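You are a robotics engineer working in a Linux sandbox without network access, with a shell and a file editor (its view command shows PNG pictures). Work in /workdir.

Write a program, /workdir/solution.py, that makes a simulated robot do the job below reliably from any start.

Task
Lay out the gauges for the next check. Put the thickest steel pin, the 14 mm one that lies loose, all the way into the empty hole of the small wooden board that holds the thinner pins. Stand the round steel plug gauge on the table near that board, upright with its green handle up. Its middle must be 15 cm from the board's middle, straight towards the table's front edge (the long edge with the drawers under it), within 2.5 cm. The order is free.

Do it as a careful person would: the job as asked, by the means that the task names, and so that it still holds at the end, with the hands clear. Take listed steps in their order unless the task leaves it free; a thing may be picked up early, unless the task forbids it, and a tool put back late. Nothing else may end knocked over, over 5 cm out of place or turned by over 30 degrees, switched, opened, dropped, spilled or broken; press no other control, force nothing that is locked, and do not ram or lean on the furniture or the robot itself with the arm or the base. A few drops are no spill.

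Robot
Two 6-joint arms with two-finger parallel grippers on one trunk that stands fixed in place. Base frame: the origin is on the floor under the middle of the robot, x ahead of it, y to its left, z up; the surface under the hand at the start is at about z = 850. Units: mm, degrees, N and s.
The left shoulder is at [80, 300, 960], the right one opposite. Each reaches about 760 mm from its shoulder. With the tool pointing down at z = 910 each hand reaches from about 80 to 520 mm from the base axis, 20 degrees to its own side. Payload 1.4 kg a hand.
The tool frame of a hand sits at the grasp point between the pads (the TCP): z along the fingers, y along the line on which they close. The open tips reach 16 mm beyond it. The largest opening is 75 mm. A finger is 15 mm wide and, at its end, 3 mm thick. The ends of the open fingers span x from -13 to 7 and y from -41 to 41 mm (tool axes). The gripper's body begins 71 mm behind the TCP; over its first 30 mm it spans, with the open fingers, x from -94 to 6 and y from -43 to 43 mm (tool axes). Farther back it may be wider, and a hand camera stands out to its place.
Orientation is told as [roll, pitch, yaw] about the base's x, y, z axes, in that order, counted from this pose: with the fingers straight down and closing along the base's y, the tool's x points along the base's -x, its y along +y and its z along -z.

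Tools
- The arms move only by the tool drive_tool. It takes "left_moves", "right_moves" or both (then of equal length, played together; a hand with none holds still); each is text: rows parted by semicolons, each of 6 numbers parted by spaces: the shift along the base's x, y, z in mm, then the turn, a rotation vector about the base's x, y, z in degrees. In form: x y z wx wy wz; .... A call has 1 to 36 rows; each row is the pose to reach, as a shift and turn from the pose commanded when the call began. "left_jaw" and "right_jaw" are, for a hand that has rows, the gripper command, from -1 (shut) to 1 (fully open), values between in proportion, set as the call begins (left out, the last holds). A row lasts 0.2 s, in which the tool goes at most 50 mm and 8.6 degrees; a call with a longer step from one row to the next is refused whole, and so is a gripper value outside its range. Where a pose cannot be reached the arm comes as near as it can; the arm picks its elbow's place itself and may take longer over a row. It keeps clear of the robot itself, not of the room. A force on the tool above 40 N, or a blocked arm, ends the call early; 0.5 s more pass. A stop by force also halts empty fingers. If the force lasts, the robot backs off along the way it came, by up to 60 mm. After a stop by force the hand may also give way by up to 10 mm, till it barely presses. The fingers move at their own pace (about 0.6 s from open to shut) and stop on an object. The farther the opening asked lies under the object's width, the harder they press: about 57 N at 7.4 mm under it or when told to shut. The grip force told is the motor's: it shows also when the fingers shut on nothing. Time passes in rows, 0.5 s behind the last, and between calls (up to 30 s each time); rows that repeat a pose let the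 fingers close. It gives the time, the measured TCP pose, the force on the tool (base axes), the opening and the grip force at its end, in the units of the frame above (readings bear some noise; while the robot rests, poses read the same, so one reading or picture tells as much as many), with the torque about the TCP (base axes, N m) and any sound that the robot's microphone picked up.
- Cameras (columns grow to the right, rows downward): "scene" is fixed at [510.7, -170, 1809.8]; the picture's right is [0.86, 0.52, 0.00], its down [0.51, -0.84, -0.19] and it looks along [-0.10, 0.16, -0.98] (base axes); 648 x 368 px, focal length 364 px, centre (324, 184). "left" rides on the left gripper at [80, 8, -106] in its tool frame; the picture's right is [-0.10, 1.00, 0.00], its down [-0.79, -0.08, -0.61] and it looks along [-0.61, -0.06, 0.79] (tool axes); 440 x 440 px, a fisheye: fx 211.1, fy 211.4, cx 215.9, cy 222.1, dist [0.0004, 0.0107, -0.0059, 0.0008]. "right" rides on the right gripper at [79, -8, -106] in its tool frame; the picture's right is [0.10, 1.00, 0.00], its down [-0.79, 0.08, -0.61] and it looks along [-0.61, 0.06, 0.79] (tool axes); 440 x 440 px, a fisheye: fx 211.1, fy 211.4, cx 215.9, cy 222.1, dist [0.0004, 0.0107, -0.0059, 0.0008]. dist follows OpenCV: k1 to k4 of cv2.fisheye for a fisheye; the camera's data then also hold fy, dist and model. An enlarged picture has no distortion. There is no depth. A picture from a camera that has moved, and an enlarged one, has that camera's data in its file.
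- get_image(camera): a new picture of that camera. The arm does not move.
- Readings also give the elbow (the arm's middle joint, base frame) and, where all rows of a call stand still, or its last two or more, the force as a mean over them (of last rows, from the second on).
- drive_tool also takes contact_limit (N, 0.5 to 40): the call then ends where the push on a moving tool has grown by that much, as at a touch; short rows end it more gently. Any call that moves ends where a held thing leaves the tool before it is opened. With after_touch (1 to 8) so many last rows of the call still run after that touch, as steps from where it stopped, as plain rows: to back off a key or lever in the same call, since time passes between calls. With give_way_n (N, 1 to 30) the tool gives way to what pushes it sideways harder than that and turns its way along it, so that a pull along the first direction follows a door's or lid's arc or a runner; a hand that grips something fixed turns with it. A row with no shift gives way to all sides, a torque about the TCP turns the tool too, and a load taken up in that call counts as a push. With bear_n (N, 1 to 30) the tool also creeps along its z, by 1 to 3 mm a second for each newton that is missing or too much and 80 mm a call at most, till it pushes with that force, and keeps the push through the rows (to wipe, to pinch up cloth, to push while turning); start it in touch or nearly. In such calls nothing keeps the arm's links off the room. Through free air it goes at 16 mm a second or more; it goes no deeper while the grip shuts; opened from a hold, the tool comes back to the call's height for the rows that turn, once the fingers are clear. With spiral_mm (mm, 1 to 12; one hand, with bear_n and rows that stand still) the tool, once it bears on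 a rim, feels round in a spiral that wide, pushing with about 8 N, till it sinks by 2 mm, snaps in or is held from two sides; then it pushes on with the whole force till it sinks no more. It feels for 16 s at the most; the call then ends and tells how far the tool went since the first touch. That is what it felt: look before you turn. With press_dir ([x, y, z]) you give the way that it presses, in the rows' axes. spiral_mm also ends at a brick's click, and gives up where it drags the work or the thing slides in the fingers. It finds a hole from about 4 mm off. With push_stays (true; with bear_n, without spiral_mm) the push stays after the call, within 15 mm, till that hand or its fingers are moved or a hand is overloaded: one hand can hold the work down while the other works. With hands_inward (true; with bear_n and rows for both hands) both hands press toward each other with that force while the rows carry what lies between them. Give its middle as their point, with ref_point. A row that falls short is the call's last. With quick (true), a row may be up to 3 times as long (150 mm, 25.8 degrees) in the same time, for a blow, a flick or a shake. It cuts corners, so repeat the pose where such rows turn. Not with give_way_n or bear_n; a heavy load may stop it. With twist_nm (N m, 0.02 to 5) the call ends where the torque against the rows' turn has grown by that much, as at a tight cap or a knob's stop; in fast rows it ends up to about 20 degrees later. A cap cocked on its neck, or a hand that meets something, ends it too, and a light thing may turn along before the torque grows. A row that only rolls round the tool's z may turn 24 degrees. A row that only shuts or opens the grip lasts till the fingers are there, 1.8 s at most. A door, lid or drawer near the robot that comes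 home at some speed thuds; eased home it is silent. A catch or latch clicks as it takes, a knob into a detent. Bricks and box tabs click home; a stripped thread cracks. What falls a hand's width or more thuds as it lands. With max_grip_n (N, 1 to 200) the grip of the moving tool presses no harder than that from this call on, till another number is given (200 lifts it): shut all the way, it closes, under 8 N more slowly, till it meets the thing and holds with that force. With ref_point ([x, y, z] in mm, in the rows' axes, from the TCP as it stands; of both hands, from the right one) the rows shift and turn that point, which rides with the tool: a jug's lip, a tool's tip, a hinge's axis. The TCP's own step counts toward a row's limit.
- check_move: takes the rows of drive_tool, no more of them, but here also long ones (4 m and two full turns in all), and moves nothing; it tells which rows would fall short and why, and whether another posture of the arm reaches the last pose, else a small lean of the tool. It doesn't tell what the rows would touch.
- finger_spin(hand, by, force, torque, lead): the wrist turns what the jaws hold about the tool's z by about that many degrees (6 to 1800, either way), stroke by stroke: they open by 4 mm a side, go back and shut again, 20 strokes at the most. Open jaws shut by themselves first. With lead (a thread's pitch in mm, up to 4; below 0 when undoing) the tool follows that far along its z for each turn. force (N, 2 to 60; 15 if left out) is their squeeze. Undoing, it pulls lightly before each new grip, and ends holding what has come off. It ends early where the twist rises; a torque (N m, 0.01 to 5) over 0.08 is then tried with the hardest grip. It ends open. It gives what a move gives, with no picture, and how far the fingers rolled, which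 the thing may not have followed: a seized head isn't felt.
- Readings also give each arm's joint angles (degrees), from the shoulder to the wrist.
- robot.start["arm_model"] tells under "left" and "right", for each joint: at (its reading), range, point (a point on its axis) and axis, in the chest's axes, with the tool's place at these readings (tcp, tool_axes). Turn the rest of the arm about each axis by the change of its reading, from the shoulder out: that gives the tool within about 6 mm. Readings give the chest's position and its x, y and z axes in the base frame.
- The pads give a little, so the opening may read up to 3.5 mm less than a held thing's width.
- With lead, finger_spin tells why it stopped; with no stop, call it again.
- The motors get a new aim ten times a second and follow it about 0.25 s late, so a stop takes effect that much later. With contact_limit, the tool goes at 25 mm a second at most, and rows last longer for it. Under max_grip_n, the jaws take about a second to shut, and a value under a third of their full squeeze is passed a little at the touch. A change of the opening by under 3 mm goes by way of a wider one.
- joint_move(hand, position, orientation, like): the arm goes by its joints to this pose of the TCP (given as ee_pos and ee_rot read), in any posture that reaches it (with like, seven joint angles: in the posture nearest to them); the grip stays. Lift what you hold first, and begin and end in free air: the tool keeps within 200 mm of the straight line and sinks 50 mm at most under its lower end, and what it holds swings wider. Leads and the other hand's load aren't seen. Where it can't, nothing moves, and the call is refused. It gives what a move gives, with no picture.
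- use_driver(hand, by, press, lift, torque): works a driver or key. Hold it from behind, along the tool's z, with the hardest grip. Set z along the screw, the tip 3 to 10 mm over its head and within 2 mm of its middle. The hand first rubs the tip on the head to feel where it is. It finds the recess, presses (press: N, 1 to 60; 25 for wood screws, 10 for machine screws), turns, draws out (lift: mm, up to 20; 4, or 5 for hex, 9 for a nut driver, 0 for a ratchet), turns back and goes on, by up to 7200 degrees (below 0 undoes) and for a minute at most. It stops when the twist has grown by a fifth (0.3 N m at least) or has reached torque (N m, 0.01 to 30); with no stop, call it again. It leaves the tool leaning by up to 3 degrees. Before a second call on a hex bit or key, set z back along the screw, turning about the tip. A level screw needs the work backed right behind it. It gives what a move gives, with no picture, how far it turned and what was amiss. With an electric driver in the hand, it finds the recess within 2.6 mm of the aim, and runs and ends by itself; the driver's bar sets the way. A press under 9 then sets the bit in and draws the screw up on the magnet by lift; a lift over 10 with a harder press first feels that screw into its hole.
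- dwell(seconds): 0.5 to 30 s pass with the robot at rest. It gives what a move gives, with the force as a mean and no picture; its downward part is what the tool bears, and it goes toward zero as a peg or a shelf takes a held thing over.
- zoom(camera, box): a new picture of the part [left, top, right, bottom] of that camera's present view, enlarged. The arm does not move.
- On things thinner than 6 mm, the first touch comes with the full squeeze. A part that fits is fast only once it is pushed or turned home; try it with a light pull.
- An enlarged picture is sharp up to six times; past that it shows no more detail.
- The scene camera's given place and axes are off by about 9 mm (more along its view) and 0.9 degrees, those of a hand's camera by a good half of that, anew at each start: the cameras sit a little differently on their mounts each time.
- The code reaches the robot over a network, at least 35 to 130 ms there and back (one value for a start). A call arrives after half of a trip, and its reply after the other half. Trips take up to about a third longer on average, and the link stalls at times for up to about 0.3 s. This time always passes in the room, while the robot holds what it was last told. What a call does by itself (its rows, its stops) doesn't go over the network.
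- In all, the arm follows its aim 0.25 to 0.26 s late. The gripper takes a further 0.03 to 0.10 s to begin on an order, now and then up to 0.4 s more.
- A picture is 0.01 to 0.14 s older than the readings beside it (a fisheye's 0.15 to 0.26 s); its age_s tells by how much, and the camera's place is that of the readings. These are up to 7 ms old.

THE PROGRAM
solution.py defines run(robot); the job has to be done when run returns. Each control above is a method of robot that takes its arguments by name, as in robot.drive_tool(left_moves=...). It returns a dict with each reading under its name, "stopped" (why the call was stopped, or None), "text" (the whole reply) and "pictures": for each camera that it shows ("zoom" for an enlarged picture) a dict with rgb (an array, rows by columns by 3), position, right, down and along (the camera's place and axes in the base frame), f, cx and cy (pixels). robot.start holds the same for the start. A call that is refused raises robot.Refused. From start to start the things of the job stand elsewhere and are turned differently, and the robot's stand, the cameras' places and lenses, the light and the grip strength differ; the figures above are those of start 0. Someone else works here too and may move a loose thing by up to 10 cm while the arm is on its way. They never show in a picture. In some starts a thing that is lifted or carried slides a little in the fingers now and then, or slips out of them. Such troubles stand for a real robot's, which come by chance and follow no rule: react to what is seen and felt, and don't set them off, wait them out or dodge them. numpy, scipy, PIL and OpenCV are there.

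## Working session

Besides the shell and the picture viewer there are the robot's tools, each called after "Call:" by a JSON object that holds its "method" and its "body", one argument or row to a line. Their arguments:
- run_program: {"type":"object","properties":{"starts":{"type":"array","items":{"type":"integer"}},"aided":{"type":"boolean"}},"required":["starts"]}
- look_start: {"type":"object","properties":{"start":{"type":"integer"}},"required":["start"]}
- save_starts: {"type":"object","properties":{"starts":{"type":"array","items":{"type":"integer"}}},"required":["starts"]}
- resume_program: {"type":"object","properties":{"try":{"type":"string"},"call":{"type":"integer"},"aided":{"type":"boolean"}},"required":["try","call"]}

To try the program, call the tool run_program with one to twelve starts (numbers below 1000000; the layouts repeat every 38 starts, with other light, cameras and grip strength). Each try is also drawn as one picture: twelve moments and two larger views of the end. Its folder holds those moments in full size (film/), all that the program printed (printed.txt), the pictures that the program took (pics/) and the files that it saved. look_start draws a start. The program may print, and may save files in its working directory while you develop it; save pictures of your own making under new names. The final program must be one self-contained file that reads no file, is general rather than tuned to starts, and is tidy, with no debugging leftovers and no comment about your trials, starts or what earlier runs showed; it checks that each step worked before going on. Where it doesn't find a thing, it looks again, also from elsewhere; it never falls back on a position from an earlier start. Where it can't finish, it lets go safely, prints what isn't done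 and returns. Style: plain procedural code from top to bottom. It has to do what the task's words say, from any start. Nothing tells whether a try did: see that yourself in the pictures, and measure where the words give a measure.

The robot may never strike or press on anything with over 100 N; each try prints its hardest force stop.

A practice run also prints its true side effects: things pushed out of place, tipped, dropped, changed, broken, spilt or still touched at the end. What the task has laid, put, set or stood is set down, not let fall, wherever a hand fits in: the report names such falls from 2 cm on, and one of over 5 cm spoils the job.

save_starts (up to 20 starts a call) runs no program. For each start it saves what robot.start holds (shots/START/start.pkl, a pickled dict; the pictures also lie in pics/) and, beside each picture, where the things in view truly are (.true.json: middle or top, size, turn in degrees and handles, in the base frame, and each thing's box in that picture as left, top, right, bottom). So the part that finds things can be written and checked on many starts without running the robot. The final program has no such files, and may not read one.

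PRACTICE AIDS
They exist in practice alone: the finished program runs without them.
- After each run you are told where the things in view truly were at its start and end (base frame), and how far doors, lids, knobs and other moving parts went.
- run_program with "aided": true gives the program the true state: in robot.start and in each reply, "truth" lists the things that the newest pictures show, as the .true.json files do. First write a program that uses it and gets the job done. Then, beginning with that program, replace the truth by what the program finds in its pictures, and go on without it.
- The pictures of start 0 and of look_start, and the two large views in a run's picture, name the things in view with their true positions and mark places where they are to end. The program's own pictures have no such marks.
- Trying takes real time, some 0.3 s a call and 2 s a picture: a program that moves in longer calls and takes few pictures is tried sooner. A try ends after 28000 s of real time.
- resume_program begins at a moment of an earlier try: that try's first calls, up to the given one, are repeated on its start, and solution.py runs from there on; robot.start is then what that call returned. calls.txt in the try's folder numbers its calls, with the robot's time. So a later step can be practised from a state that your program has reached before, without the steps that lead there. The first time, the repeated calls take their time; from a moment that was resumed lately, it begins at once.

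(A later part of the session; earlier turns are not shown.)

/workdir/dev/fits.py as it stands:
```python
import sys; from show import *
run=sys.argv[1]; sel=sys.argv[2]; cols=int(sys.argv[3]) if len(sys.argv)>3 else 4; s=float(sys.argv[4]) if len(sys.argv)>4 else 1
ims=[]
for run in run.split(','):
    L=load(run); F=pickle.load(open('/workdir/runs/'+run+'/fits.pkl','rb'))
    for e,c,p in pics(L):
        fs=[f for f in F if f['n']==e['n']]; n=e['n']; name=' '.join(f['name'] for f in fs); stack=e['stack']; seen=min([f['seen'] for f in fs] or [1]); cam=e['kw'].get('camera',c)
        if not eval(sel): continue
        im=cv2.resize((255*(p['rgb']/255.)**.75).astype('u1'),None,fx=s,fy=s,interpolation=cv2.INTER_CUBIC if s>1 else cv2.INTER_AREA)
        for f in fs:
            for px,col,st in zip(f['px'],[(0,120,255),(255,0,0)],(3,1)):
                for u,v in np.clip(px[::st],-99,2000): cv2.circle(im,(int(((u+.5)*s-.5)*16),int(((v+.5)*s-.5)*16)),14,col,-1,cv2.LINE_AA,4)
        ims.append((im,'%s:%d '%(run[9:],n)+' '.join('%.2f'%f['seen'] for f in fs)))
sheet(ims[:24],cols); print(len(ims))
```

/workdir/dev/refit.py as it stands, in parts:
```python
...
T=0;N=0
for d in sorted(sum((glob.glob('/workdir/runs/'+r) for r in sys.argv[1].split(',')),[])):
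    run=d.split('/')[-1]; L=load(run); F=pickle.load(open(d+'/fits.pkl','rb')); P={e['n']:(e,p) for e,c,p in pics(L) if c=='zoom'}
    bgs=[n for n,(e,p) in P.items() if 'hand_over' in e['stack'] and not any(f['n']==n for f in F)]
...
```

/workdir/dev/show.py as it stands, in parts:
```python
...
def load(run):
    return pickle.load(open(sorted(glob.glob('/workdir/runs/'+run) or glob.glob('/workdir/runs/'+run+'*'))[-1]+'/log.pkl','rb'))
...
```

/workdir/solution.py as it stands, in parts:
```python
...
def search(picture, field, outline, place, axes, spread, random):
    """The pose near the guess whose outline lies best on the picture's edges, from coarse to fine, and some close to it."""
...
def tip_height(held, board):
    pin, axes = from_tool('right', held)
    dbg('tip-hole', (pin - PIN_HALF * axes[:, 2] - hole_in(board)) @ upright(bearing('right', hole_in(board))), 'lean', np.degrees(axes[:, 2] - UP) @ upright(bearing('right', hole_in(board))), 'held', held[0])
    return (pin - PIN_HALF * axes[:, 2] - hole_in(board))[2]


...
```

Call:
{"method": "run_program", "body": {
  "starts": [6,7,8,10,12,13,15,16],
  "aided": true
}}

```text
start 6: the program ran to its end; ended at 142 s after 84 calls; force stops 0; side effects: none; picture: runs/018_start6/film.png
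truly, at the start (base frame, mm): pin gauge middle [485.0, 150.0, 857.0], turned -90.0 degrees; 14 mm hole top [680.0, -34.0, 858.0], turned -90.0 degrees; plug gauge middle [526.0, -71.0, 912.0], turned -43.0 degrees; loading table top [740.0, 271.0, 850.0], turned -90.0 degrees; tool holder middle [430.0, -505.0, 937.0], turned -90.0 degrees; tool holder rack middle [535.0, -505.0, 881.0], turned 0.0 degrees; tool holder middle [570.0, -505.0, 945.0], turned -90.0 degrees; right table drawer middle [532.0, -60.0, 726.0], slid to 0.0 (shut 0.0, open 320.0); tool holder middle [640.0, -505.0, 949.0], turned -90.0 degrees; pin gauge middle [680.0, 94.0, 893.0], turned -90.0 degrees; left table drawer middle [532.0, 590.0, 726.0], slid to 0.0 (shut 0.0, open 320.0); pin gauge middle [680.0, 62.0, 893.0], turned -90.0 degrees; pin gauge middle [680.0, 30.0, 893.0], turned -90.0 degrees; pin gauge block middle [680.0, 30.0, 865.0], turned -90.0 degrees; pin gauge middle [680.0, -2.0, 893.0], turned -90.0 degrees
truly, at the end (base frame, mm): pin gauge middle [678.0, -35.0, 893.0], turned -154.0 degrees; 14 mm hole top [678.0, -35.0, 858.0], turned -91.0 degrees; plug gauge middle [528.0, 32.0, 912.0], turned -34.0 degrees; loading table top [740.0, 271.0, 850.0], turned -90.0 degrees; tool holder middle [430.0, -505.0, 937.0], turned -90.0 degrees; tool holder middle [570.0, -505.0, 945.0], turned -90.0 degrees; tool holder rack middle [535.0, -505.0, 881.0], turned 0.0 degrees; tool holder middle [640.0, -505.0, 949.0], turned -90.0 degrees
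truly, parts that move: right table drawer slides from 0 (shut) to 320 (open) mm: 0 at the start, 0 to 0 on the way, 0 at the end; left table drawer slides from 0 (shut) to 320 (open) mm: 0 at the start, 0 to 0 on the way, 0 at the end

start 7: the program ran to its end; ended at 151 s after 90 calls; force stops 0; side effects: none; picture: runs/018_start7/film.png
truly, at the start (base frame, mm): pin gauge middle [435.0, 200.0, 857.0], turned -90.0 degrees; 14 mm hole top [630.0, 16.0, 858.0], turned -90.0 degrees; plug gauge middle [476.0, -186.0, 912.0], turned -153.0 degrees; loading table top [690.0, 321.0, 850.0], turned -90.0 degrees; tool holder middle [380.0, -455.0, 937.0], turned -90.0 degrees; tool holder rack middle [485.0, -455.0, 881.0], turned 0.0 degrees; tool holder middle [520.0, -455.0, 945.0], turned -90.0 degrees; tool holder middle [590.0, -455.0, 949.0], turned -90.0 degrees; pin gauge middle [630.0, 144.0, 893.0], turned -90.0 degrees; pin gauge middle [630.0, 112.0, 893.0], turned -90.0 degrees; pin gauge middle [630.0, 80.0, 893.0], turned -90.0 degrees; pin gauge block middle [630.0, 80.0, 865.0], turned -90.0 degrees; right table drawer middle [482.0, -10.0, 726.0], slid to 0.0 (shut 0.0, open 320.0); pin gauge middle [630.0, 48.0, 893.0], turned -90.0 degrees; left table drawer middle [482.0, 640.0, 726.0], slid to 0.0 (shut 0.0, open 320.0); bronze sleeve middle [825.0, -300.0, 877.0], turned -70.0 degrees
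truly, at the end (base frame, mm): pin gauge middle [628.0, 16.0, 893.0], turned -159.0 degrees; 14 mm hole top [628.0, 16.0, 858.0], turned -91.0 degrees; plug gauge middle [481.0, 81.0, 912.0], turned -125.0 degrees; loading table top [690.0, 321.0, 850.0], turned -90.0 degrees; tool holder middle [380.0, -455.0, 937.0], turned -90.0 degrees; tool holder middle [520.0, -455.0, 945.0], turned -90.0 degrees; tool holder rack middle [485.0, -455.0, 881.0], turned 0.0 degrees; tool holder middle [590.0, -455.0, 949.0], turned -90.0 degrees; pin gauge middle [630.0, 144.0, 893.0], turned -91.0 degrees
truly, parts that move: right table drawer slides from 0 (shut) to 320 (open) mm: 0 at the start, 0 to 0 on the way, 0 at the end; left table drawer slides from 0 (shut) to 320 (open) mm: 0 at the start, 0 to 0 on the way, 0 at the end

start 8: the program ran to its end; ended at 189 s after 120 calls; force stops 0; side effects: none; picture: runs/018_start8/film.png
truly, at the start (base frame, mm): pin gauge middle [435.0, 150.0, 857.0], turned -90.0 degrees; 14 mm hole top [630.0, -34.0, 858.0], turned -90.0 degrees; plug gauge middle [483.0, -191.0, 912.0], turned -81.0 degrees; loading table top [690.0, 271.0, 850.0], turned -90.0 degrees; tool holder middle [380.0, -505.0, 937.0], turned -90.0 degrees; tool holder rack middle [485.0, -505.0, 881.0], turned 0.0 degrees; tool holder middle [520.0, -505.0, 945.0], turned -90.0 degrees; tool holder middle [590.0, -505.0, 949.0], turned -90.0 degrees; right table drawer middle [482.0, -60.0, 726.0], slid to 0.0 (shut 0.0, open 320.0); pin gauge middle [630.0, 94.0, 893.0], turned -90.0 degrees; pin gauge middle [630.0, 62.0, 893.0], turned -90.0 degrees; left table drawer middle [482.0, 590.0, 726.0], slid to 0.0 (shut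 0.0, open 320.0); pin gauge middle [630.0, 30.0, 893.0], turned -90.0 degrees; pin gauge block middle [630.0, 30.0, 865.0], turned -90.0 degrees; pin gauge middle [630.0, -2.0, 893.0], turned -90.0 degrees; bronze sleeve middle [825.0, -350.0, 877.0], turned -70.0 degrees
truly, at the end (base frame, mm): pin gauge middle [629.0, -34.0, 893.0], turned -161.0 degrees; 14 mm hole top [629.0, -34.0, 858.0], turned -90.0 degrees; plug gauge middle [477.0, 30.0, 912.0], turned -76.0 degrees; loading table top [690.0, 271.0, 850.0], turned -90.0 degrees; tool holder middle [380.0, -505.0, 937.0], turned -90.0 degrees; tool holder middle [520.0, -505.0, 945.0], turned -90.0 degrees; tool holder rack middle [485.0, -505.0, 881.0], turned 0.0 degrees; tool holder middle [590.0, -505.0, 949.0], turned -90.0 degrees
truly, parts that move: right table drawer slides from 0 (shut) to 320 (open) mm: 0 at the start, 0 to 0 on the way, 0 at the end; left table drawer slides from 0 (shut) to 320 (open) mm: 0 at the start, 0 to 0 on the way, 0 at the end

start 10: the program ran to its end; ended at 172 s after 100 calls; force stops 0; side effects: none; picture: runs/018_start10/film.png
truly, at the start (base frame, mm): pin gauge middle [435.0, 150.0, 857.0], turned -90.0 degrees; 14 mm hole top [630.0, -34.0, 858.0], turned -90.0 degrees; plug gauge middle [508.0, -96.0, 912.0], turned -34.0 degrees; loading table top [690.0, 271.0, 850.0], turned -90.0 degrees; tool holder middle [380.0, -505.0, 937.0], turned -90.0 degrees; tool holder rack middle [485.0, -505.0, 881.0], turned 0.0 degrees; tool holder middle [520.0, -505.0, 945.0], turned -90.0 degrees; tool holder middle [590.0, -505.0, 949.0], turned -90.0 degrees; right table drawer middle [482.0, -60.0, 726.0], slid to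 0.0 (shut 0.0, open 320.0); pin gauge middle [630.0, 94.0, 893.0], turned -90.0 degrees; pin gauge middle [630.0, 62.0, 893.0], turned -90.0 degrees; left table drawer middle [482.0, 590.0, 726.0], slid to 0.0 (shut 0.0, open 320.0); pin gauge middle [630.0, 30.0, 893.0], turned -90.0 degrees; pin gauge block middle [630.0, 30.0, 865.0], turned -90.0 degrees; pin gauge middle [630.0, -2.0, 893.0], turned -90.0 degrees; bronze sleeve middle [825.0, -350.0, 877.0], turned -70.0 degrees
truly, at the end (base frame, mm): pin gauge middle [630.0, -37.0, 893.0], turned 99.0 degrees; 14 mm hole top [630.0, -37.0, 858.0], turned -90.0 degrees; plug gauge middle [476.0, 34.0, 912.0], turned -28.0 degrees; loading table top [690.0, 271.0, 850.0], turned -90.0 degrees; tool holder middle [380.0, -505.0, 937.0], turned -90.0 degrees; tool holder middle [520.0, -505.0, 945.0], turned -90.0 degrees; tool holder rack middle [485.0, -505.0, 881.0], turned 0.0 degrees; tool holder middle [590.0, -505.0, 949.0], turned -90.0 degrees
truly, parts that move: right table drawer slides from 0 (shut) to 320 (open) mm: 0 at the start, 0 to 0 on the way, 0 at the end; left table drawer slides from 0 (shut) to 320 (open) mm: 0 at the start, 0 to 0 on the way, 0 at the end

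start 12: the program ran to its end; ended at 150 s after 87 calls; force stops 0; side effects: none; picture: runs/018_start12/film.png
truly, at the start (base frame, mm): pin gauge middle [435.0, 100.0, 857.0], turned -90.0 degrees; 14 mm hole top [630.0, -84.0, 858.0], turned -90.0 degrees; plug gauge middle [491.0, -216.0, 912.0], turned 116.0 degrees; loading table top [690.0, 221.0, 850.0], turned -90.0 degrees; tool holder middle [380.0, -555.0, 937.0], turned -90.0 degrees; right table drawer middle [482.0, -110.0, 726.0], slid to 0.0 (shut 0.0, open 320.0); tool holder rack middle [485.0, -555.0, 881.0], turned 0.0 degrees; tool holder middle [520.0, -555.0, 945.0], turned -90.0 degrees; left table drawer middle [482.0, 540.0, 726.0], slid to 0.0 (shut 0.0, open 320.0); tool holder middle [590.0, -555.0, 949.0], turned -90.0 degrees; pin gauge middle [630.0, -52.0, 893.0], turned -90.0 degrees; pin gauge middle [630.0, 44.0, 893.0], turned -90.0 degrees; pin gauge middle [630.0, -20.0, 893.0], turned -90.0 degrees; pin gauge block middle [630.0, -20.0, 865.0], turned -90.0 degrees; pin gauge middle [630.0, 12.0, 893.0], turned -90.0 degrees; bronze sleeve middle [830.0, -310.0, 877.0], turned -90.0 degrees
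truly, at the end (base frame, mm): pin gauge middle [629.0, -84.0, 893.0], turned -157.0 degrees; 14 mm hole top [629.0, -84.0, 858.0], turned -90.0 degrees; plug gauge middle [476.0, -24.0, 912.0], turned 143.0 degrees; loading table top [690.0, 221.0, 850.0], turned -90.0 degrees; tool holder middle [380.0, -555.0, 937.0], turned -90.0 degrees; tool holder middle [520.0, -555.0, 945.0], turned -90.0 degrees; tool holder rack middle [485.0, -555.0, 881.0], turned 0.0 degrees; tool holder middle [590.0, -555.0, 949.0], turned -90.0 degrees; left table drawer middle [482.0, 540.0, 726.0], slid to 0.0 (shut 0.0, open 320.0)
truly, parts that move: right table drawer slides from 0 (shut) to 320 (open) mm: 0 at the start, 0 to 0 on the way, 0 at the end; left table drawer slides from 0 (shut) to 320 (open) mm: 0 at the start, 0 to 0 on the way, 0 at the end

start 13: the program ran to its end; ended at 148 s after 90 calls; force stops 0; side effects: none; picture: runs/018_start13/film.png
truly, at the start (base frame, mm): pin gauge middle [385.0, 150.0, 857.0], turned -90.0 degrees; 14 mm hole top [580.0, -34.0, 858.0], turned -90.0 degrees; plug gauge middle [549.0, -143.0, 912.0], turned -132.0 degrees; loading table top [640.0, 271.0, 850.0], turned -90.0 degrees; tool holder rack middle [435.0, -505.0, 881.0], turned 0.0 degrees; tool holder middle [470.0, -505.0, 945.0], turned -90.0 degrees; tool holder middle [540.0, -505.0, 949.0], turned -90.0 degrees; pin gauge middle [580.0, 94.0, 893.0], turned -90.0 degrees; right table drawer middle [432.0, -60.0, 726.0], slid to 0.0 (shut 0.0, open 320.0); pin gauge middle [580.0, 62.0, 893.0], turned -90.0 degrees; pin gauge middle [580.0, 30.0, 893.0], turned -90.0 degrees; pin gauge block middle [580.0, 30.0, 865.0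], turned -90.0 degrees; left table drawer middle [432.0, 590.0, 726.0], slid to 0.0 (shut 0.0, open 320.0); pin gauge middle [580.0, -2.0, 893.0], turned -90.0 degrees; bronze sleeve middle [775.0, -350.0, 877.0], turned -70.0 degrees; bronze sleeve middle [780.0, -260.0, 877.0], turned -90.0 degrees
truly, at the end (base frame, mm): pin gauge middle [578.0, -34.0, 893.0], turned -156.0 degrees; 14 mm hole top [578.0, -35.0, 858.0], turned -91.0 degrees; plug gauge middle [429.0, 32.0, 912.0], turned -113.0 degrees; loading table top [640.0, 271.0, 850.0], turned -90.0 degrees; tool holder middle [330.0, -505.0, 937.0], turned -90.0 degrees; tool holder middle [470.0, -505.0, 945.0], turned -90.0 degrees; tool holder rack middle [435.0, -505.0, 881.0], turned 0.0 degrees; tool holder middle [540.0, -505.0, 949.0], turned -90.0 degrees; pin gauge middle [580.0, 93.0, 893.0], turned -91.0 degrees; left table drawer middle [432.0, 590.0, 726.0], slid to 0.0 (shut 0.0, open 320.0)
truly, parts that move: right table drawer slides from 0 (shut) to 320 (open) mm: 0 at the start, 0 to 0 on the way, 0 at the end; left table drawer slides from 0 (shut) to 320 (open) mm: 0 at the start, 0 to 0 on the way, 0 at the end; cycle start button slides from 0 (shut) to 4 (open) mm: -0 at the start, -0 to -0 on the way, -0 at the end

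start 15: the program ran to its end; ended at 174 s after 103 calls; force stops 0; side effects: none; picture: runs/018_start15/film.png
truly, at the start (base frame, mm): pin gauge middle [435.0, 150.0, 857.0], turned -90.0 degrees; 14 mm hole top [630.0, -34.0, 858.0], turned -90.0 degrees; plug gauge middle [553.0, -247.0, 912.0], turned -66.0 degrees; loading table top [690.0, 271.0, 850.0], turned -90.0 degrees; tool holder middle [380.0, -505.0, 937.0], turned -90.0 degrees; tool holder rack middle [485.0, -505.0, 881.0], turned 0.0 degrees; tool holder middle [520.0, -505.0, 945.0], turned -90.0 degrees; tool holder middle [590.0, -505.0, 949.0], turned -90.0 degrees; right table drawer middle [482.0, -60.0, 726.0], slid to 0.0 (shut 0.0, open 320.0); pin gauge middle [630.0, 94.0, 893.0], turned -90.0 degrees; pin gauge middle [630.0, 62.0, 893.0], turned -90.0 degrees; left table drawer middle [482.0, 590.0, 726.0], slid to 0.0 (shut 0.0, open 320.0); pin gauge middle [630.0, 30.0, 893.0], turned -90.0 degrees; pin gauge block middle [630.0, 30.0, 865.0], turned -90.0 degrees; pin gauge middle [630.0, -2.0, 893.0], turned -90.0 degrees; bronze sleeve middle [825.0, -350.0, 877.0], turned -70.0 degrees
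truly, at the end (base frame, mm): pin gauge middle [628.0, -35.0, 893.0], turned -160.0 degrees; 14 mm hole top [628.0, -35.0, 858.0], turned -91.0 degrees; plug gauge middle [475.0, 30.0, 912.0], turned -30.0 degrees; loading table top [690.0, 271.0, 850.0], turned -90.0 degrees; tool holder middle [380.0, -505.0, 937.0], turned -90.0 degrees; tool holder middle [520.0, -505.0, 945.0], turned -90.0 degrees; tool holder rack middle [485.0, -505.0, 881.0], turned 0.0 degrees; tool holder middle [590.0, -505.0, 949.0], turned -90.0 degrees
truly, parts that move: right table drawer slides from 0 (shut) to 320 (open) mm: 0 at the start, 0 to 0 on the way, 0 at the end; left table drawer slides from 0 (shut) to 320 (open) mm: 0 at the start, 0 to 0 on the way, 0 at the end

start 16: the program ran to its end; ended at 202 s after 126 calls; force stops 0; side effects: none; picture: runs/018_start16/film.png
truly, at the start (base frame, mm): pin gauge middle [435.0, 150.0, 857.0], turned -90.0 degrees; 14 mm hole top [630.0, -34.0, 858.0], turned -90.0 degrees; plug gauge middle [493.0, -165.0, 912.0], turned 50.0 degrees; loading table top [690.0, 271.0, 850.0], turned -90.0 degrees; tool holder middle [380.0, -505.0, 937.0], turned -90.0 degrees; tool holder rack middle [485.0, -505.0, 881.0], turned 0.0 degrees; tool holder middle [520.0, -505.0, 945.0], turned -90.0 degrees; tool holder middle [590.0, -505.0, 949.0], turned -90.0 degrees; right table drawer middle [482.0, -60.0, 726.0], slid to 0.0 (shut 0.0, open 320.0); pin gauge middle [630.0, 94.0, 893.0], turned -90.0 degrees; pin gauge middle [630.0, 62.0, 893.0], turned -90.0 degrees; left table drawer middle [482.0, 590.0, 726.0], slid to 0.0 (shut 0.0, open 320.0); pin gauge middle [630.0, 30.0, 893.0],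 turned -90.0 degrees; pin gauge block middle [630.0, 30.0, 865.0], turned -90.0 degrees; pin gauge middle [630.0, -2.0, 893.0], turned -90.0 degrees; bronze sleeve middle [825.0, -350.0, 877.0], turned -70.0 degrees
truly, at the end (base frame, mm): pin gauge middle [633.0, -33.0, 893.0], turned -151.0 degrees; 14 mm hole top [633.0, -33.0, 858.0], turned -89.0 degrees; plug gauge middle [473.0, 35.0, 912.0], turned 62.0 degrees; loading table top [690.0, 271.0, 850.0], turned -90.0 degrees; tool holder middle [380.0, -505.0, 937.0], turned -90.0 degrees; tool holder middle [520.0, -505.0, 945.0], turned -90.0 degrees; tool holder rack middle [485.0, -505.0, 881.0], turned 0.0 degrees; tool holder middle [590.0, -505.0, 949.0], turned -90.0 degrees
truly, parts that move: right table drawer slides from 0 (shut) to 320 (open) mm: 0 at the start, 0 to 0 on the way, 0 at the end; left table drawer slides from 0 (shut) to 320 (open) mm: 0 at the start, 0 to 0 on the way, 0 at the end
```

```bash
cd /workdir; cat > dev/digest.py <<'E'
# digest.py runs : one short paragraph a run
import sys,glob,pickle,re,numpy as np,collections
np.set_printoptions(precision=1,suppress=True,linewidth=200)
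for d in sorted(sum((glob.glob('/workdir/runs/'+r) for r in sys.argv[1].split(',')),[]),key=lambda d:(d.split('/')[-1][:3],int(d.split('start')[-1]))):
    F=pickle.load(open(d+'/fits.pkl','rb')); N=open(d+'/notes.txt').read().split('\n'); S=collections.defaultdict(list)
    for f in F: S[f['caller'][:7]+':'+f['name'][:-8]].append(f['seen'])
    print('==',d.split('/')[-1],' '.join('%s %d-%d'%(k,100*min(v),100*max(v)) for k,v in S.items()))
    ev=[]
    for l in N:
        w=l.split()
        if len(w)<2: continue
        if w[1]=='ROUND': ev.append('R%s%s'%(w[0],re.sub(r'\.\d*','',re.search(r'\[.*?\]',l).group()).replace('  ',' ')))
        if w[1]=='grip': ev.append('grip'+re.sub(r'array|\s','',l[l.index('grip')+4:]))
        if w[1] in('STOPPED','REACH','SOUND','REFUSED','LAY'): ev.append('!!'+l[:95].strip())
        if w[1]=='offset': ev.append('o%.0f'%np.linalg.norm(np.array(re.search(r'\[(.*?)\]',l).group(1).split(),float)))
        if w[1]=='tip-hole': ev.append('t'+','.join('%.0f'%float(x) for x in re.search(r'\[(.*?)\]',l).group(1).split())); held=l[l.index('held'):]
        if w[1]=='END': ev.append(l[4:]+' '+globals().get('held',''))
        if 'Error' in l: ev.append('!!'+l)
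    print('   ',' '.join(ev))
E
cat > dev/final.py <<'E'
# final.py : src without the debugging lines -> solution.py
import glob,re,py_compile
text=''.join(open(f).read() for f in sorted(glob.glob('/workdir/src/[a-f]_*.py')))
lines=[l for l in text.split('\n') if not re.match(r'\s*(dbg|truth|note_fit|checkpoint)\(',l) and not l.endswith('# DEV')]
open('/workdir/solution.py','w').write('\n'.join(lines).rstrip()+'\n'); py_compile.compile('/workdir/solution.py',doraise=True); print(len(lines),'lines, longest',max(map(len,lines)))
E
python3 dev/digest.py "018*"
```

```text
== 018_start6 calibra: 89-94 confirm:board 85-95 confirm:plug 88-91 confirm:pin 99-99 move_pl:plug 76-85 pick_pi:pin 83-98 hand_ov:pin_top 77-94 see_boa:board 86-92 see_pin:pin 69-74 see_pin:pin_top 68-72
    R10[ -3 -101  -0] R28[-2 1 0] grip('left',([1.,0.01,-0.]),8,0) o57 o35 o2 t-36,-8,78 t5,0,18 t6,-0,-0 t-0,-1,-1 t-4,-1,-16 t-4,-0,-24 t-2,-0,-22 END 22.44 [-1.5  2.5  0.2] held [22.9 -0.3  9. ]
== 018_start7 calibra: 92-92 confirm:board 90-98 confirm:plug 85-92 confirm:pin 99-99 move_pl:plug 77-79 pick_pi:pin 88-97 hand_ov:pin_top 74-84 see_boa:board 72-95 see_pin:pin 62-81 see_pin:pin_top 63-86
    R10[ -6 -265  0] R28[0 1 1] grip('left',([1.,-0.01,-0.]),8,0) o66 o27 o6 o5 o2 t-70,-7,82 t4,-0,15 t6,2,-0 t-0,0,-1 t-2,0,-14 t-3,-0,-23 t-1,-0,-21 END 20.75 [2.  1.8 1.9] held [22.4  0.1  9.5]
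== 018_start8 calibra: 92-94 confirm:board 90-98 confirm:plug 83-90 confirm:pin 99-99 move_pl:plug 14-84 pick_pi:pin 83-97 hand_ov:pin_top 75-87 see_boa:board 71-94 see_pin:pin 78-86 see_pin:pin_top 86-92
    R10[  0 -221  -0] R22[ -66 -156  0] !!33 STOPPED stopped in row 16 (right hand): the held thing left the tool; the commanded pose is R40[ -42 -101  -0] R58[-2 0 0 ] grip('left',([1.,-0.01,-0.]),8,0) o71 o16 o3 o3 o1 t-67,-8,72 t4,1,10 t6,-0,-0 t-1,-1,-4 t-5,-0,-18 t-1,-0,-22 t-1,-0,-22 END 22.05 [-2.   0.4  0. ] held [28.4 -0.5  7.7]
== 018_start10 calibra: 94-96 confirm:board 89-97 confirm:plug 71-77 confirm:pin 16-93 move_pl:plug 67-82 pick_pi:pin 30-98 hand_ov:pin_top 81-92 see_boa:board 76-91 see_pin:pin 68-83 see_pin:pin_top 78-84
    R14[ 26 -126  3] R32[-4 4 1] grip('left',([1.,-0.01,-0.]),8,0) R44[-4 4 1] grip('left',([-0.07,-1.,-0.]),8,0) o62 o24 o2 t-40,2,84 t4,3,13 t5,-2,-1 t-5,-0,-6 t-6,0,-16 t-1,-1,-18 t-2,-0,-22 END 21.73 [-4.9  7.6  2. ] held [28.9 -0.7 13.8]
== 018_start12 calibra: 94-96 confirm:board 82-93 confirm:plug 90-91 confirm:pin 95-98 move_pl:plug 76-84 pick_pi:pin 89-95 hand_ov:pin_top 87-97 see_boa:board 65-96 see_pin:pin 80-83 see_pin:pin_top 79-89
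    R10[ 10 -196  2] R28[-4 -4  4 ] grip('left',([1.,0.,0.]),8,0) o57 o24 o3 o2 t-59,16,82 t-2,-3,8 t5,2,-1 t-1,2,-1 t-4,1,-14 t-4,2,-22 t-2,0,-22 END 22.11 [-3.9 -4.4  4. ] held [25.8 -0.1  8. ]
== 018_start13 calibra: 91-94 confirm:board 80-93 confirm:plug 82-83 confirm:pin 99-99 move_pl:plug 80-86 pick_pi:pin 76-96 hand_ov:pin_top 76-93 see_boa:board 73-90 see_pin:pin 81-84 see_pin:pin_top 73-78
    R10[ 117 -173  -1] R28[-0 1 -0] grip('left',([1.,-0.01,-0.]),8,0) o65 o25 o7 o3 o2 t-52,-10,73 t4,-0,12 t5,-0,-0 t-1,-1,-1 t-3,-0,-14 t-2,0,-22 t-1,-0,-22 END 21.8 [ 0.5  1.6 -0.9] held [24.5 -0.3 11.5]
== 018_start15 calibra: 91-94 confirm:board 29-82 confirm:plug 64-89 confirm:pin 97-98 move_pl:plug 77-83 pick_pi:pin 82-97 hand_ov:pin_top 73-84 see_boa:board 68-93 see_pin:pin 71-83 see_pin:pin_top 79-89
    R10[ 75 -275  -3] !!21 STOPPED stopped in row 15 (right hand): the held thing left the tool; the commanded pose is R28[ 71 -254  -4] R46[-2 -1 -2] grip('left',([1.,0.,-0.]),8,0) o56 o30 o1 t-57,16,88 t4,0,16 t5,-0,-1 t-2,0,-3 t-4,1,-17 t-3,1,-22 t-4,0,-21 END 20.93 [-1.5 -0.3 -2.4] held [19.3 -0.   9.8]
== 018_start16 calibra: 91-91 confirm:board 18-81 confirm:plug 76-85 confirm:pin 89-90 move_pl:plug 70-84 pick_pi:pin 79-94 hand_ov:pin_top 69-89 see_boa:board 74-93 see_pin:pin 73-78 see_pin:pin_top 45-72
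    R10[ 17 -196  -2] !!21 STOPPED stopped in row 16 (right hand): the held thing left the tool; the commanded pose is R28[ 15 -86 -2 ] R46[-3 2 -2] grip('left',([1.,0.,-0.]),8,0) o65 o29 o3 o3 o0 t-59,16,84 t3,2,17 t5,1,-0 t-1,-0,-0 t2,0,-1 t-1,-2,11 t2,0,-1 t-5,-0,-3 t-5,-1,-8 t1,-1,-10 !!110 REACH right hand out of reach, approached as far as the arm can: row 1 (row 1: the arm can' t1,-0,-15 t3,-2,-15 t5,-0,-22 END 22.24 [-5.5  0.8 -2.4] held [35.6  1.  13.8]
```

```bash
cd /workdir; awk '$1>=86' runs/018_start16/notes.txt | cut -c1-215; grep "fit board" runs/018_start1[56]/notes.txt | cut -c1-150 | head -20; python3 dev/fits.py 018_start16,018_start15 "(n>86 and 'pin' in name and run[-1]=='6') or (cam=='scene' and 'board' in name and (n>95 or n<10))" 6 0.6
```

```text
 87 fit pin [560.1 -46.1 999. ] d [-6.3  0.4  0.8] [ 0.8  2.1 -0. ] seen 0.73
 87 tip-hole [-59.3  15.6  84.2] lean [-6.9 -1.8 -0.4] held [23.8  0.4  7.1]
 87 CHECKPOINT hole
 88 move right [621.3 -33.1 952.5] miss [-1.7 -0.6 -3.6] [-0.   0.8  0.1]
 90 fit board [624.9  29.9 880.5] d [ 1.6 -2.2  0.5] [0.1 0.1 0.1] seen 0.85
 90 TRUE pin [629.0, -31.0, 932.0] yaw -153.0 tilt 172; plug [473.0, 35.0, 912.0] yaw 62.0 tilt 0; board [630.0, 30.0, 865.0] yaw -90.0 tilt 0
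 90 level right [13.1  0.7  0.7] [-0.2  2.9  0.8]
 92 fit pin [623.8 -32.4 931.8] d [-0.4 -0.1  0.5] [-0.   2.8 -0. ] seen 0.78
 92 tip-hole [ 2.9  2.3 17. ] lean [-6.1  0.5 -0.3] held [23.6  0.4  6.6]
 93 move right [620.7 -36.7 938.6] miss [-0.1 -1.   0.4] [ 0.1 -0.1 -0.1]
 93 tip-hole [ 5.4  0.8 -0.5] lean [-11.7   0.   -1.2] held [23.6  0.4  6.6]
 94 move right [618.2 -37.9 938.4] miss [-2.2 -1.1 -0.7] [ 0.   0.6 -0.4]
 94 tip-hole [-1.  -0.2 -0.3] lean [-6.5  0.2 -0.4] held [23.6  0.4  6.6]
 95 move right [626.5 -34.  932.5] miss [-2.4 -1.2 -6.1] [-0.5  1.  -0.5]
 97 fit pin_top [627.3 -33.4 913.6] d [-0.2  0.1 -0.4] [0.1 0.3 0. ] seen 0.73
 97 tip-hole [ 2.4  0.2 -1.4] lean [-0.7 -0.2 -0. ] held [24.1  0.5  6.5]
 98 move right [623.7 -35.4 964.5] miss [-2.1 -0.   4.8] [ 0.3 -0.4  0.2]
 99 move right [622.6 -35.8 952.2] miss [ 1.8 -0.5 -0.1] [ 0.1 -0.  -0.1]
101 fit board [623.7  32.6 880.7] d [-1.4  2.9  0.7] [ 0.4 -2.   0.9] seen 0.82
101 TRUE pin [629.0, -36.0, 927.0] yaw -153.0 tilt 170; plug [473.0, 35.0, 912.0] yaw 62.0 tilt 0; board [630.0, 30.0, 865.0] yaw -90.0 tilt 0
101 level right [13.5  1.  -0.6] [-0.3  4.8  1.3]
103 fit pin [618.2 -35.7 926.1] d [-1.9  0.1 -0.9] [ 0.1  0.2 -0. ] seen 0.74
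103 tip-hole [-0.8 -1.5 11.3] lean [-5.8 -0.4 -0.3] held [25.1  0.4  5.2]
104 move right [617.8 -34.  939.8] miss [1.8 0.6 1.2] [ 0.4 -0.5  0.1]
104 tip-hole [ 2.5  0.1 -1.3] lean [-11.3   0.2  -1.1] held [25.1  0.4  5.2]
105 move right [615.3 -35.1 939.4] miss [0.5 0.3 2.2] [ 0.4 -0.1 -0.2]
105 tip-hole [-4.9 -0.4 -3.2] lean [-5.7  0.3 -0.3] held [25.1  0.4  5.2]
106 move right [623.7 -31.1 933.3] miss [3.  2.2 1. ] [ 0.3 -0.5  0. ]
108 fit pin_top [618.  -35.6 906.8] d [ 0.5 -0.8 -0.2] [0.3 0.5 0. ] seen 0.6
108 tip-hole [-5.1 -1.4 -8.2] lean [ 1.1 -0.3 -0. ] held [25.1  0.6  5.2]
109 move right [624.4 -30.8 918.4] miss [  0.1   0.5 -11.7] [-0.4  1.3 -0.1]
109 tip-hole [  1.1  -0.6 -10.4] lean [-1.3  0.2 -0. ] held [25.1  0.6  5.2]
110 REACH right hand out of reach, approached as far as the arm can: row 1 (row 1: the arm can't take that pose from this posture; short by 0.0 mm and 3.0 degre
110 jaws right 25.8
112 fit pin_top [624.9 -32.4 900.6] d [ 2.6 -0.3 -5.2] [ 0.2  1.  -0. ] seen 0.45
114 fit board [622.1  31.6 880.1] d [ 2.3 -0.2  0.1] [-0.1  0.5  0.3] seen 0.75
114 TRUE pin [633.0, -33.0, 893.0] yaw -151.0 tilt 180; plug [473.0, 35.0, 912.0] yaw 62.0 tilt 0; board [632.0, 31.0, 865.0] yaw -89.0 tilt 0
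114 level right [13.6  1.  -0.1] [-0.3  4.3  1.2]
114 tip-hole [  1.3  -0.5 -14.7] lean [-1.1  0.1 -0. ] held [29.1  0.3  9.5]
115 move right [625.  -31.6 919.6] miss [  0.4   1.7 -10.9] [-1.5  3.5  0.4]
115 tip-hole [  3.3  -1.5 -15. ] lean [-3.8  0.1 -0.1] held [29.1  0.3  9.5]
116 jaws right 25.8
118 fit pin_top [628.7 -31.7 892.1] d [ 2.   0.4 -7.7] [ 0.4  2.1 -0. ] seen 0.57
120 fit board [623.6  30.8 879.1] d [ 0.5 -1.1 -0.9] [-0.2  1.4 -0.4] seen 0.74
120 TRUE pin [633.0, -33.0, 893.0] yaw -151.0 tilt 180; plug [473.0, 35.0, 912.0] yaw 62.0 tilt 0; board [632.0, 31.0, 865.0] yaw -89.0 tilt 0
120 level right [12.7  0.6  0.8] [-0.1  3.   0.8]
120 tip-hole [  5.4  -0.3 -22.2] lean [-3.   0.2 -0.1] held [35.6  1.  13.8]
121 move right [ 581.4  -53.4 1012. ] miss [-0.4 -1.1  0.5] [-1.3  3.   0. ]
122 move right [ 300. -370. 1090.] miss [ 0.4 -0.3 -1.1] [-0.1 -0.   0.1]
123 TRUE pin [633.0, -33.0, 893.0] yaw -151.0 tilt 180; plug [473.0, 35.0, 912.0] yaw 62.0 tilt 0
124 fit board [605.1  39.8 879.2] d [ 1.1  0.8 -0.8] [ 0.  -0.1  1.1] seen 0.66
125 fit board [ 784.  -295.5  876. ] d [-17.   18.5  -4. ] [ 0.   0.  -1.3] seen 0.19
126 fit plug [449.6  41.2 847.6] d [-3.4  2.2 -2.4] [ 0.3  0.1 -0. ] seen 0.78
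126 END 22.24 [-5.5  0.8 -2.4]
runs/018_start15/notes.txt:  8 fit board [622.2  38.8 877. ] d [ 2.2  0.8 -3. ] [ 0.  -0.  -0.2] seen 0.82
runs/018_start15/notes.txt: 26 fit board [622.1  38.9 877.3] d [ 2.1 -0.1 -2.7] [ 0.1 -0.  -0.2] seen 0.82
runs/018_start15/notes.txt: 44 fit board [622.   39.  877.5] d [ 2.  -0.  -2.5] [ 0.1 -0.  -0.2] seen 0.82
runs/018_start15/notes.txt: 79 fit board [643.5  30.7 879.4] d [21.6 -8.2  1.9] [ 0.1  0.6 -0.4] seen 0.93
runs/018_start15/notes.txt: 84 fit board [646.4  29.5 880.5] d [ 1.  -0.5  0.5] [ 0.1 -0.1 -0.1] seen 0.83
runs/018_start15/notes.txt: 97 fit board [646.1  30.2 879.4] d [-0.   0.9 -0.6] [ 0.4 -0.4  0.6] seen 0.68
runs/018_start15/notes.txt:101 fit board [621.1  37.4 876.7] d [ 2.9 -0.4 -3.3] [ 0.  -0.1  0.9] seen 0.75
runs/018_start15/notes.txt:102 fit board [ 807.2 -296.   880.1] d [-1.8  0.   0.1] [-0.1 -0.   3.5] seen 0.3
runs/018_start16/notes.txt:  8 fit board [603.   38.7 879.4] d [ 1.   0.7 -0.6] [ 0.  -0.1  0. ] seen 0.82
runs/018_start16/notes.txt: 26 fit board [603.2  38.6 878.6] d [ 0.2  0.6 -1.4] [ 0.  -0.1  0. ] seen 0.82
runs/018_start16/notes.txt: 44 fit board [603.3  38.5 878.6] d [ 1.3 -0.5 -1.4] [ 0.1 -0.1  0. ] seen 0.8
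runs/018_start16/notes.txt: 85 fit board [623.1  28.2 880.1] d [ 19.8 -10.3   1.5] [-1.2  0.1  0.4] seen 0.94
runs/018_start16/notes.txt: 90 fit board [624.9  29.9 880.5] d [ 1.6 -2.2  0.5] [0.1 0.1 0.1] seen 0.85
runs/018_start16/notes.txt:101 fit board [623.7  32.6 880.7] d [-1.4  2.9  0.7] [ 0.4 -2.   0.9] seen 0.82
runs/018_start16/notes.txt:114 fit board [622.1  31.6 880.1] d [ 2.3 -0.2  0.1] [-0.1  0.5  0.3] seen 0.75
runs/018_start16/notes.txt:120 fit board [623.6  30.8 879.1] d [ 0.5 -1.1 -0.9] [-0.2  1.4 -0.4] seen 0.74
runs/018_start16/notes.txt:124 fit board [605.1  39.8 879.2] d [ 1.1  0.8 -0.8] [ 0.  -0.1  1.1] seen 0.66
runs/018_start16/notes.txt:125 fit board [ 784.  -295.5  876. ] d [-17.   18.5  -4. ] [ 0.   0.  -1.3] seen 0.19
13
```

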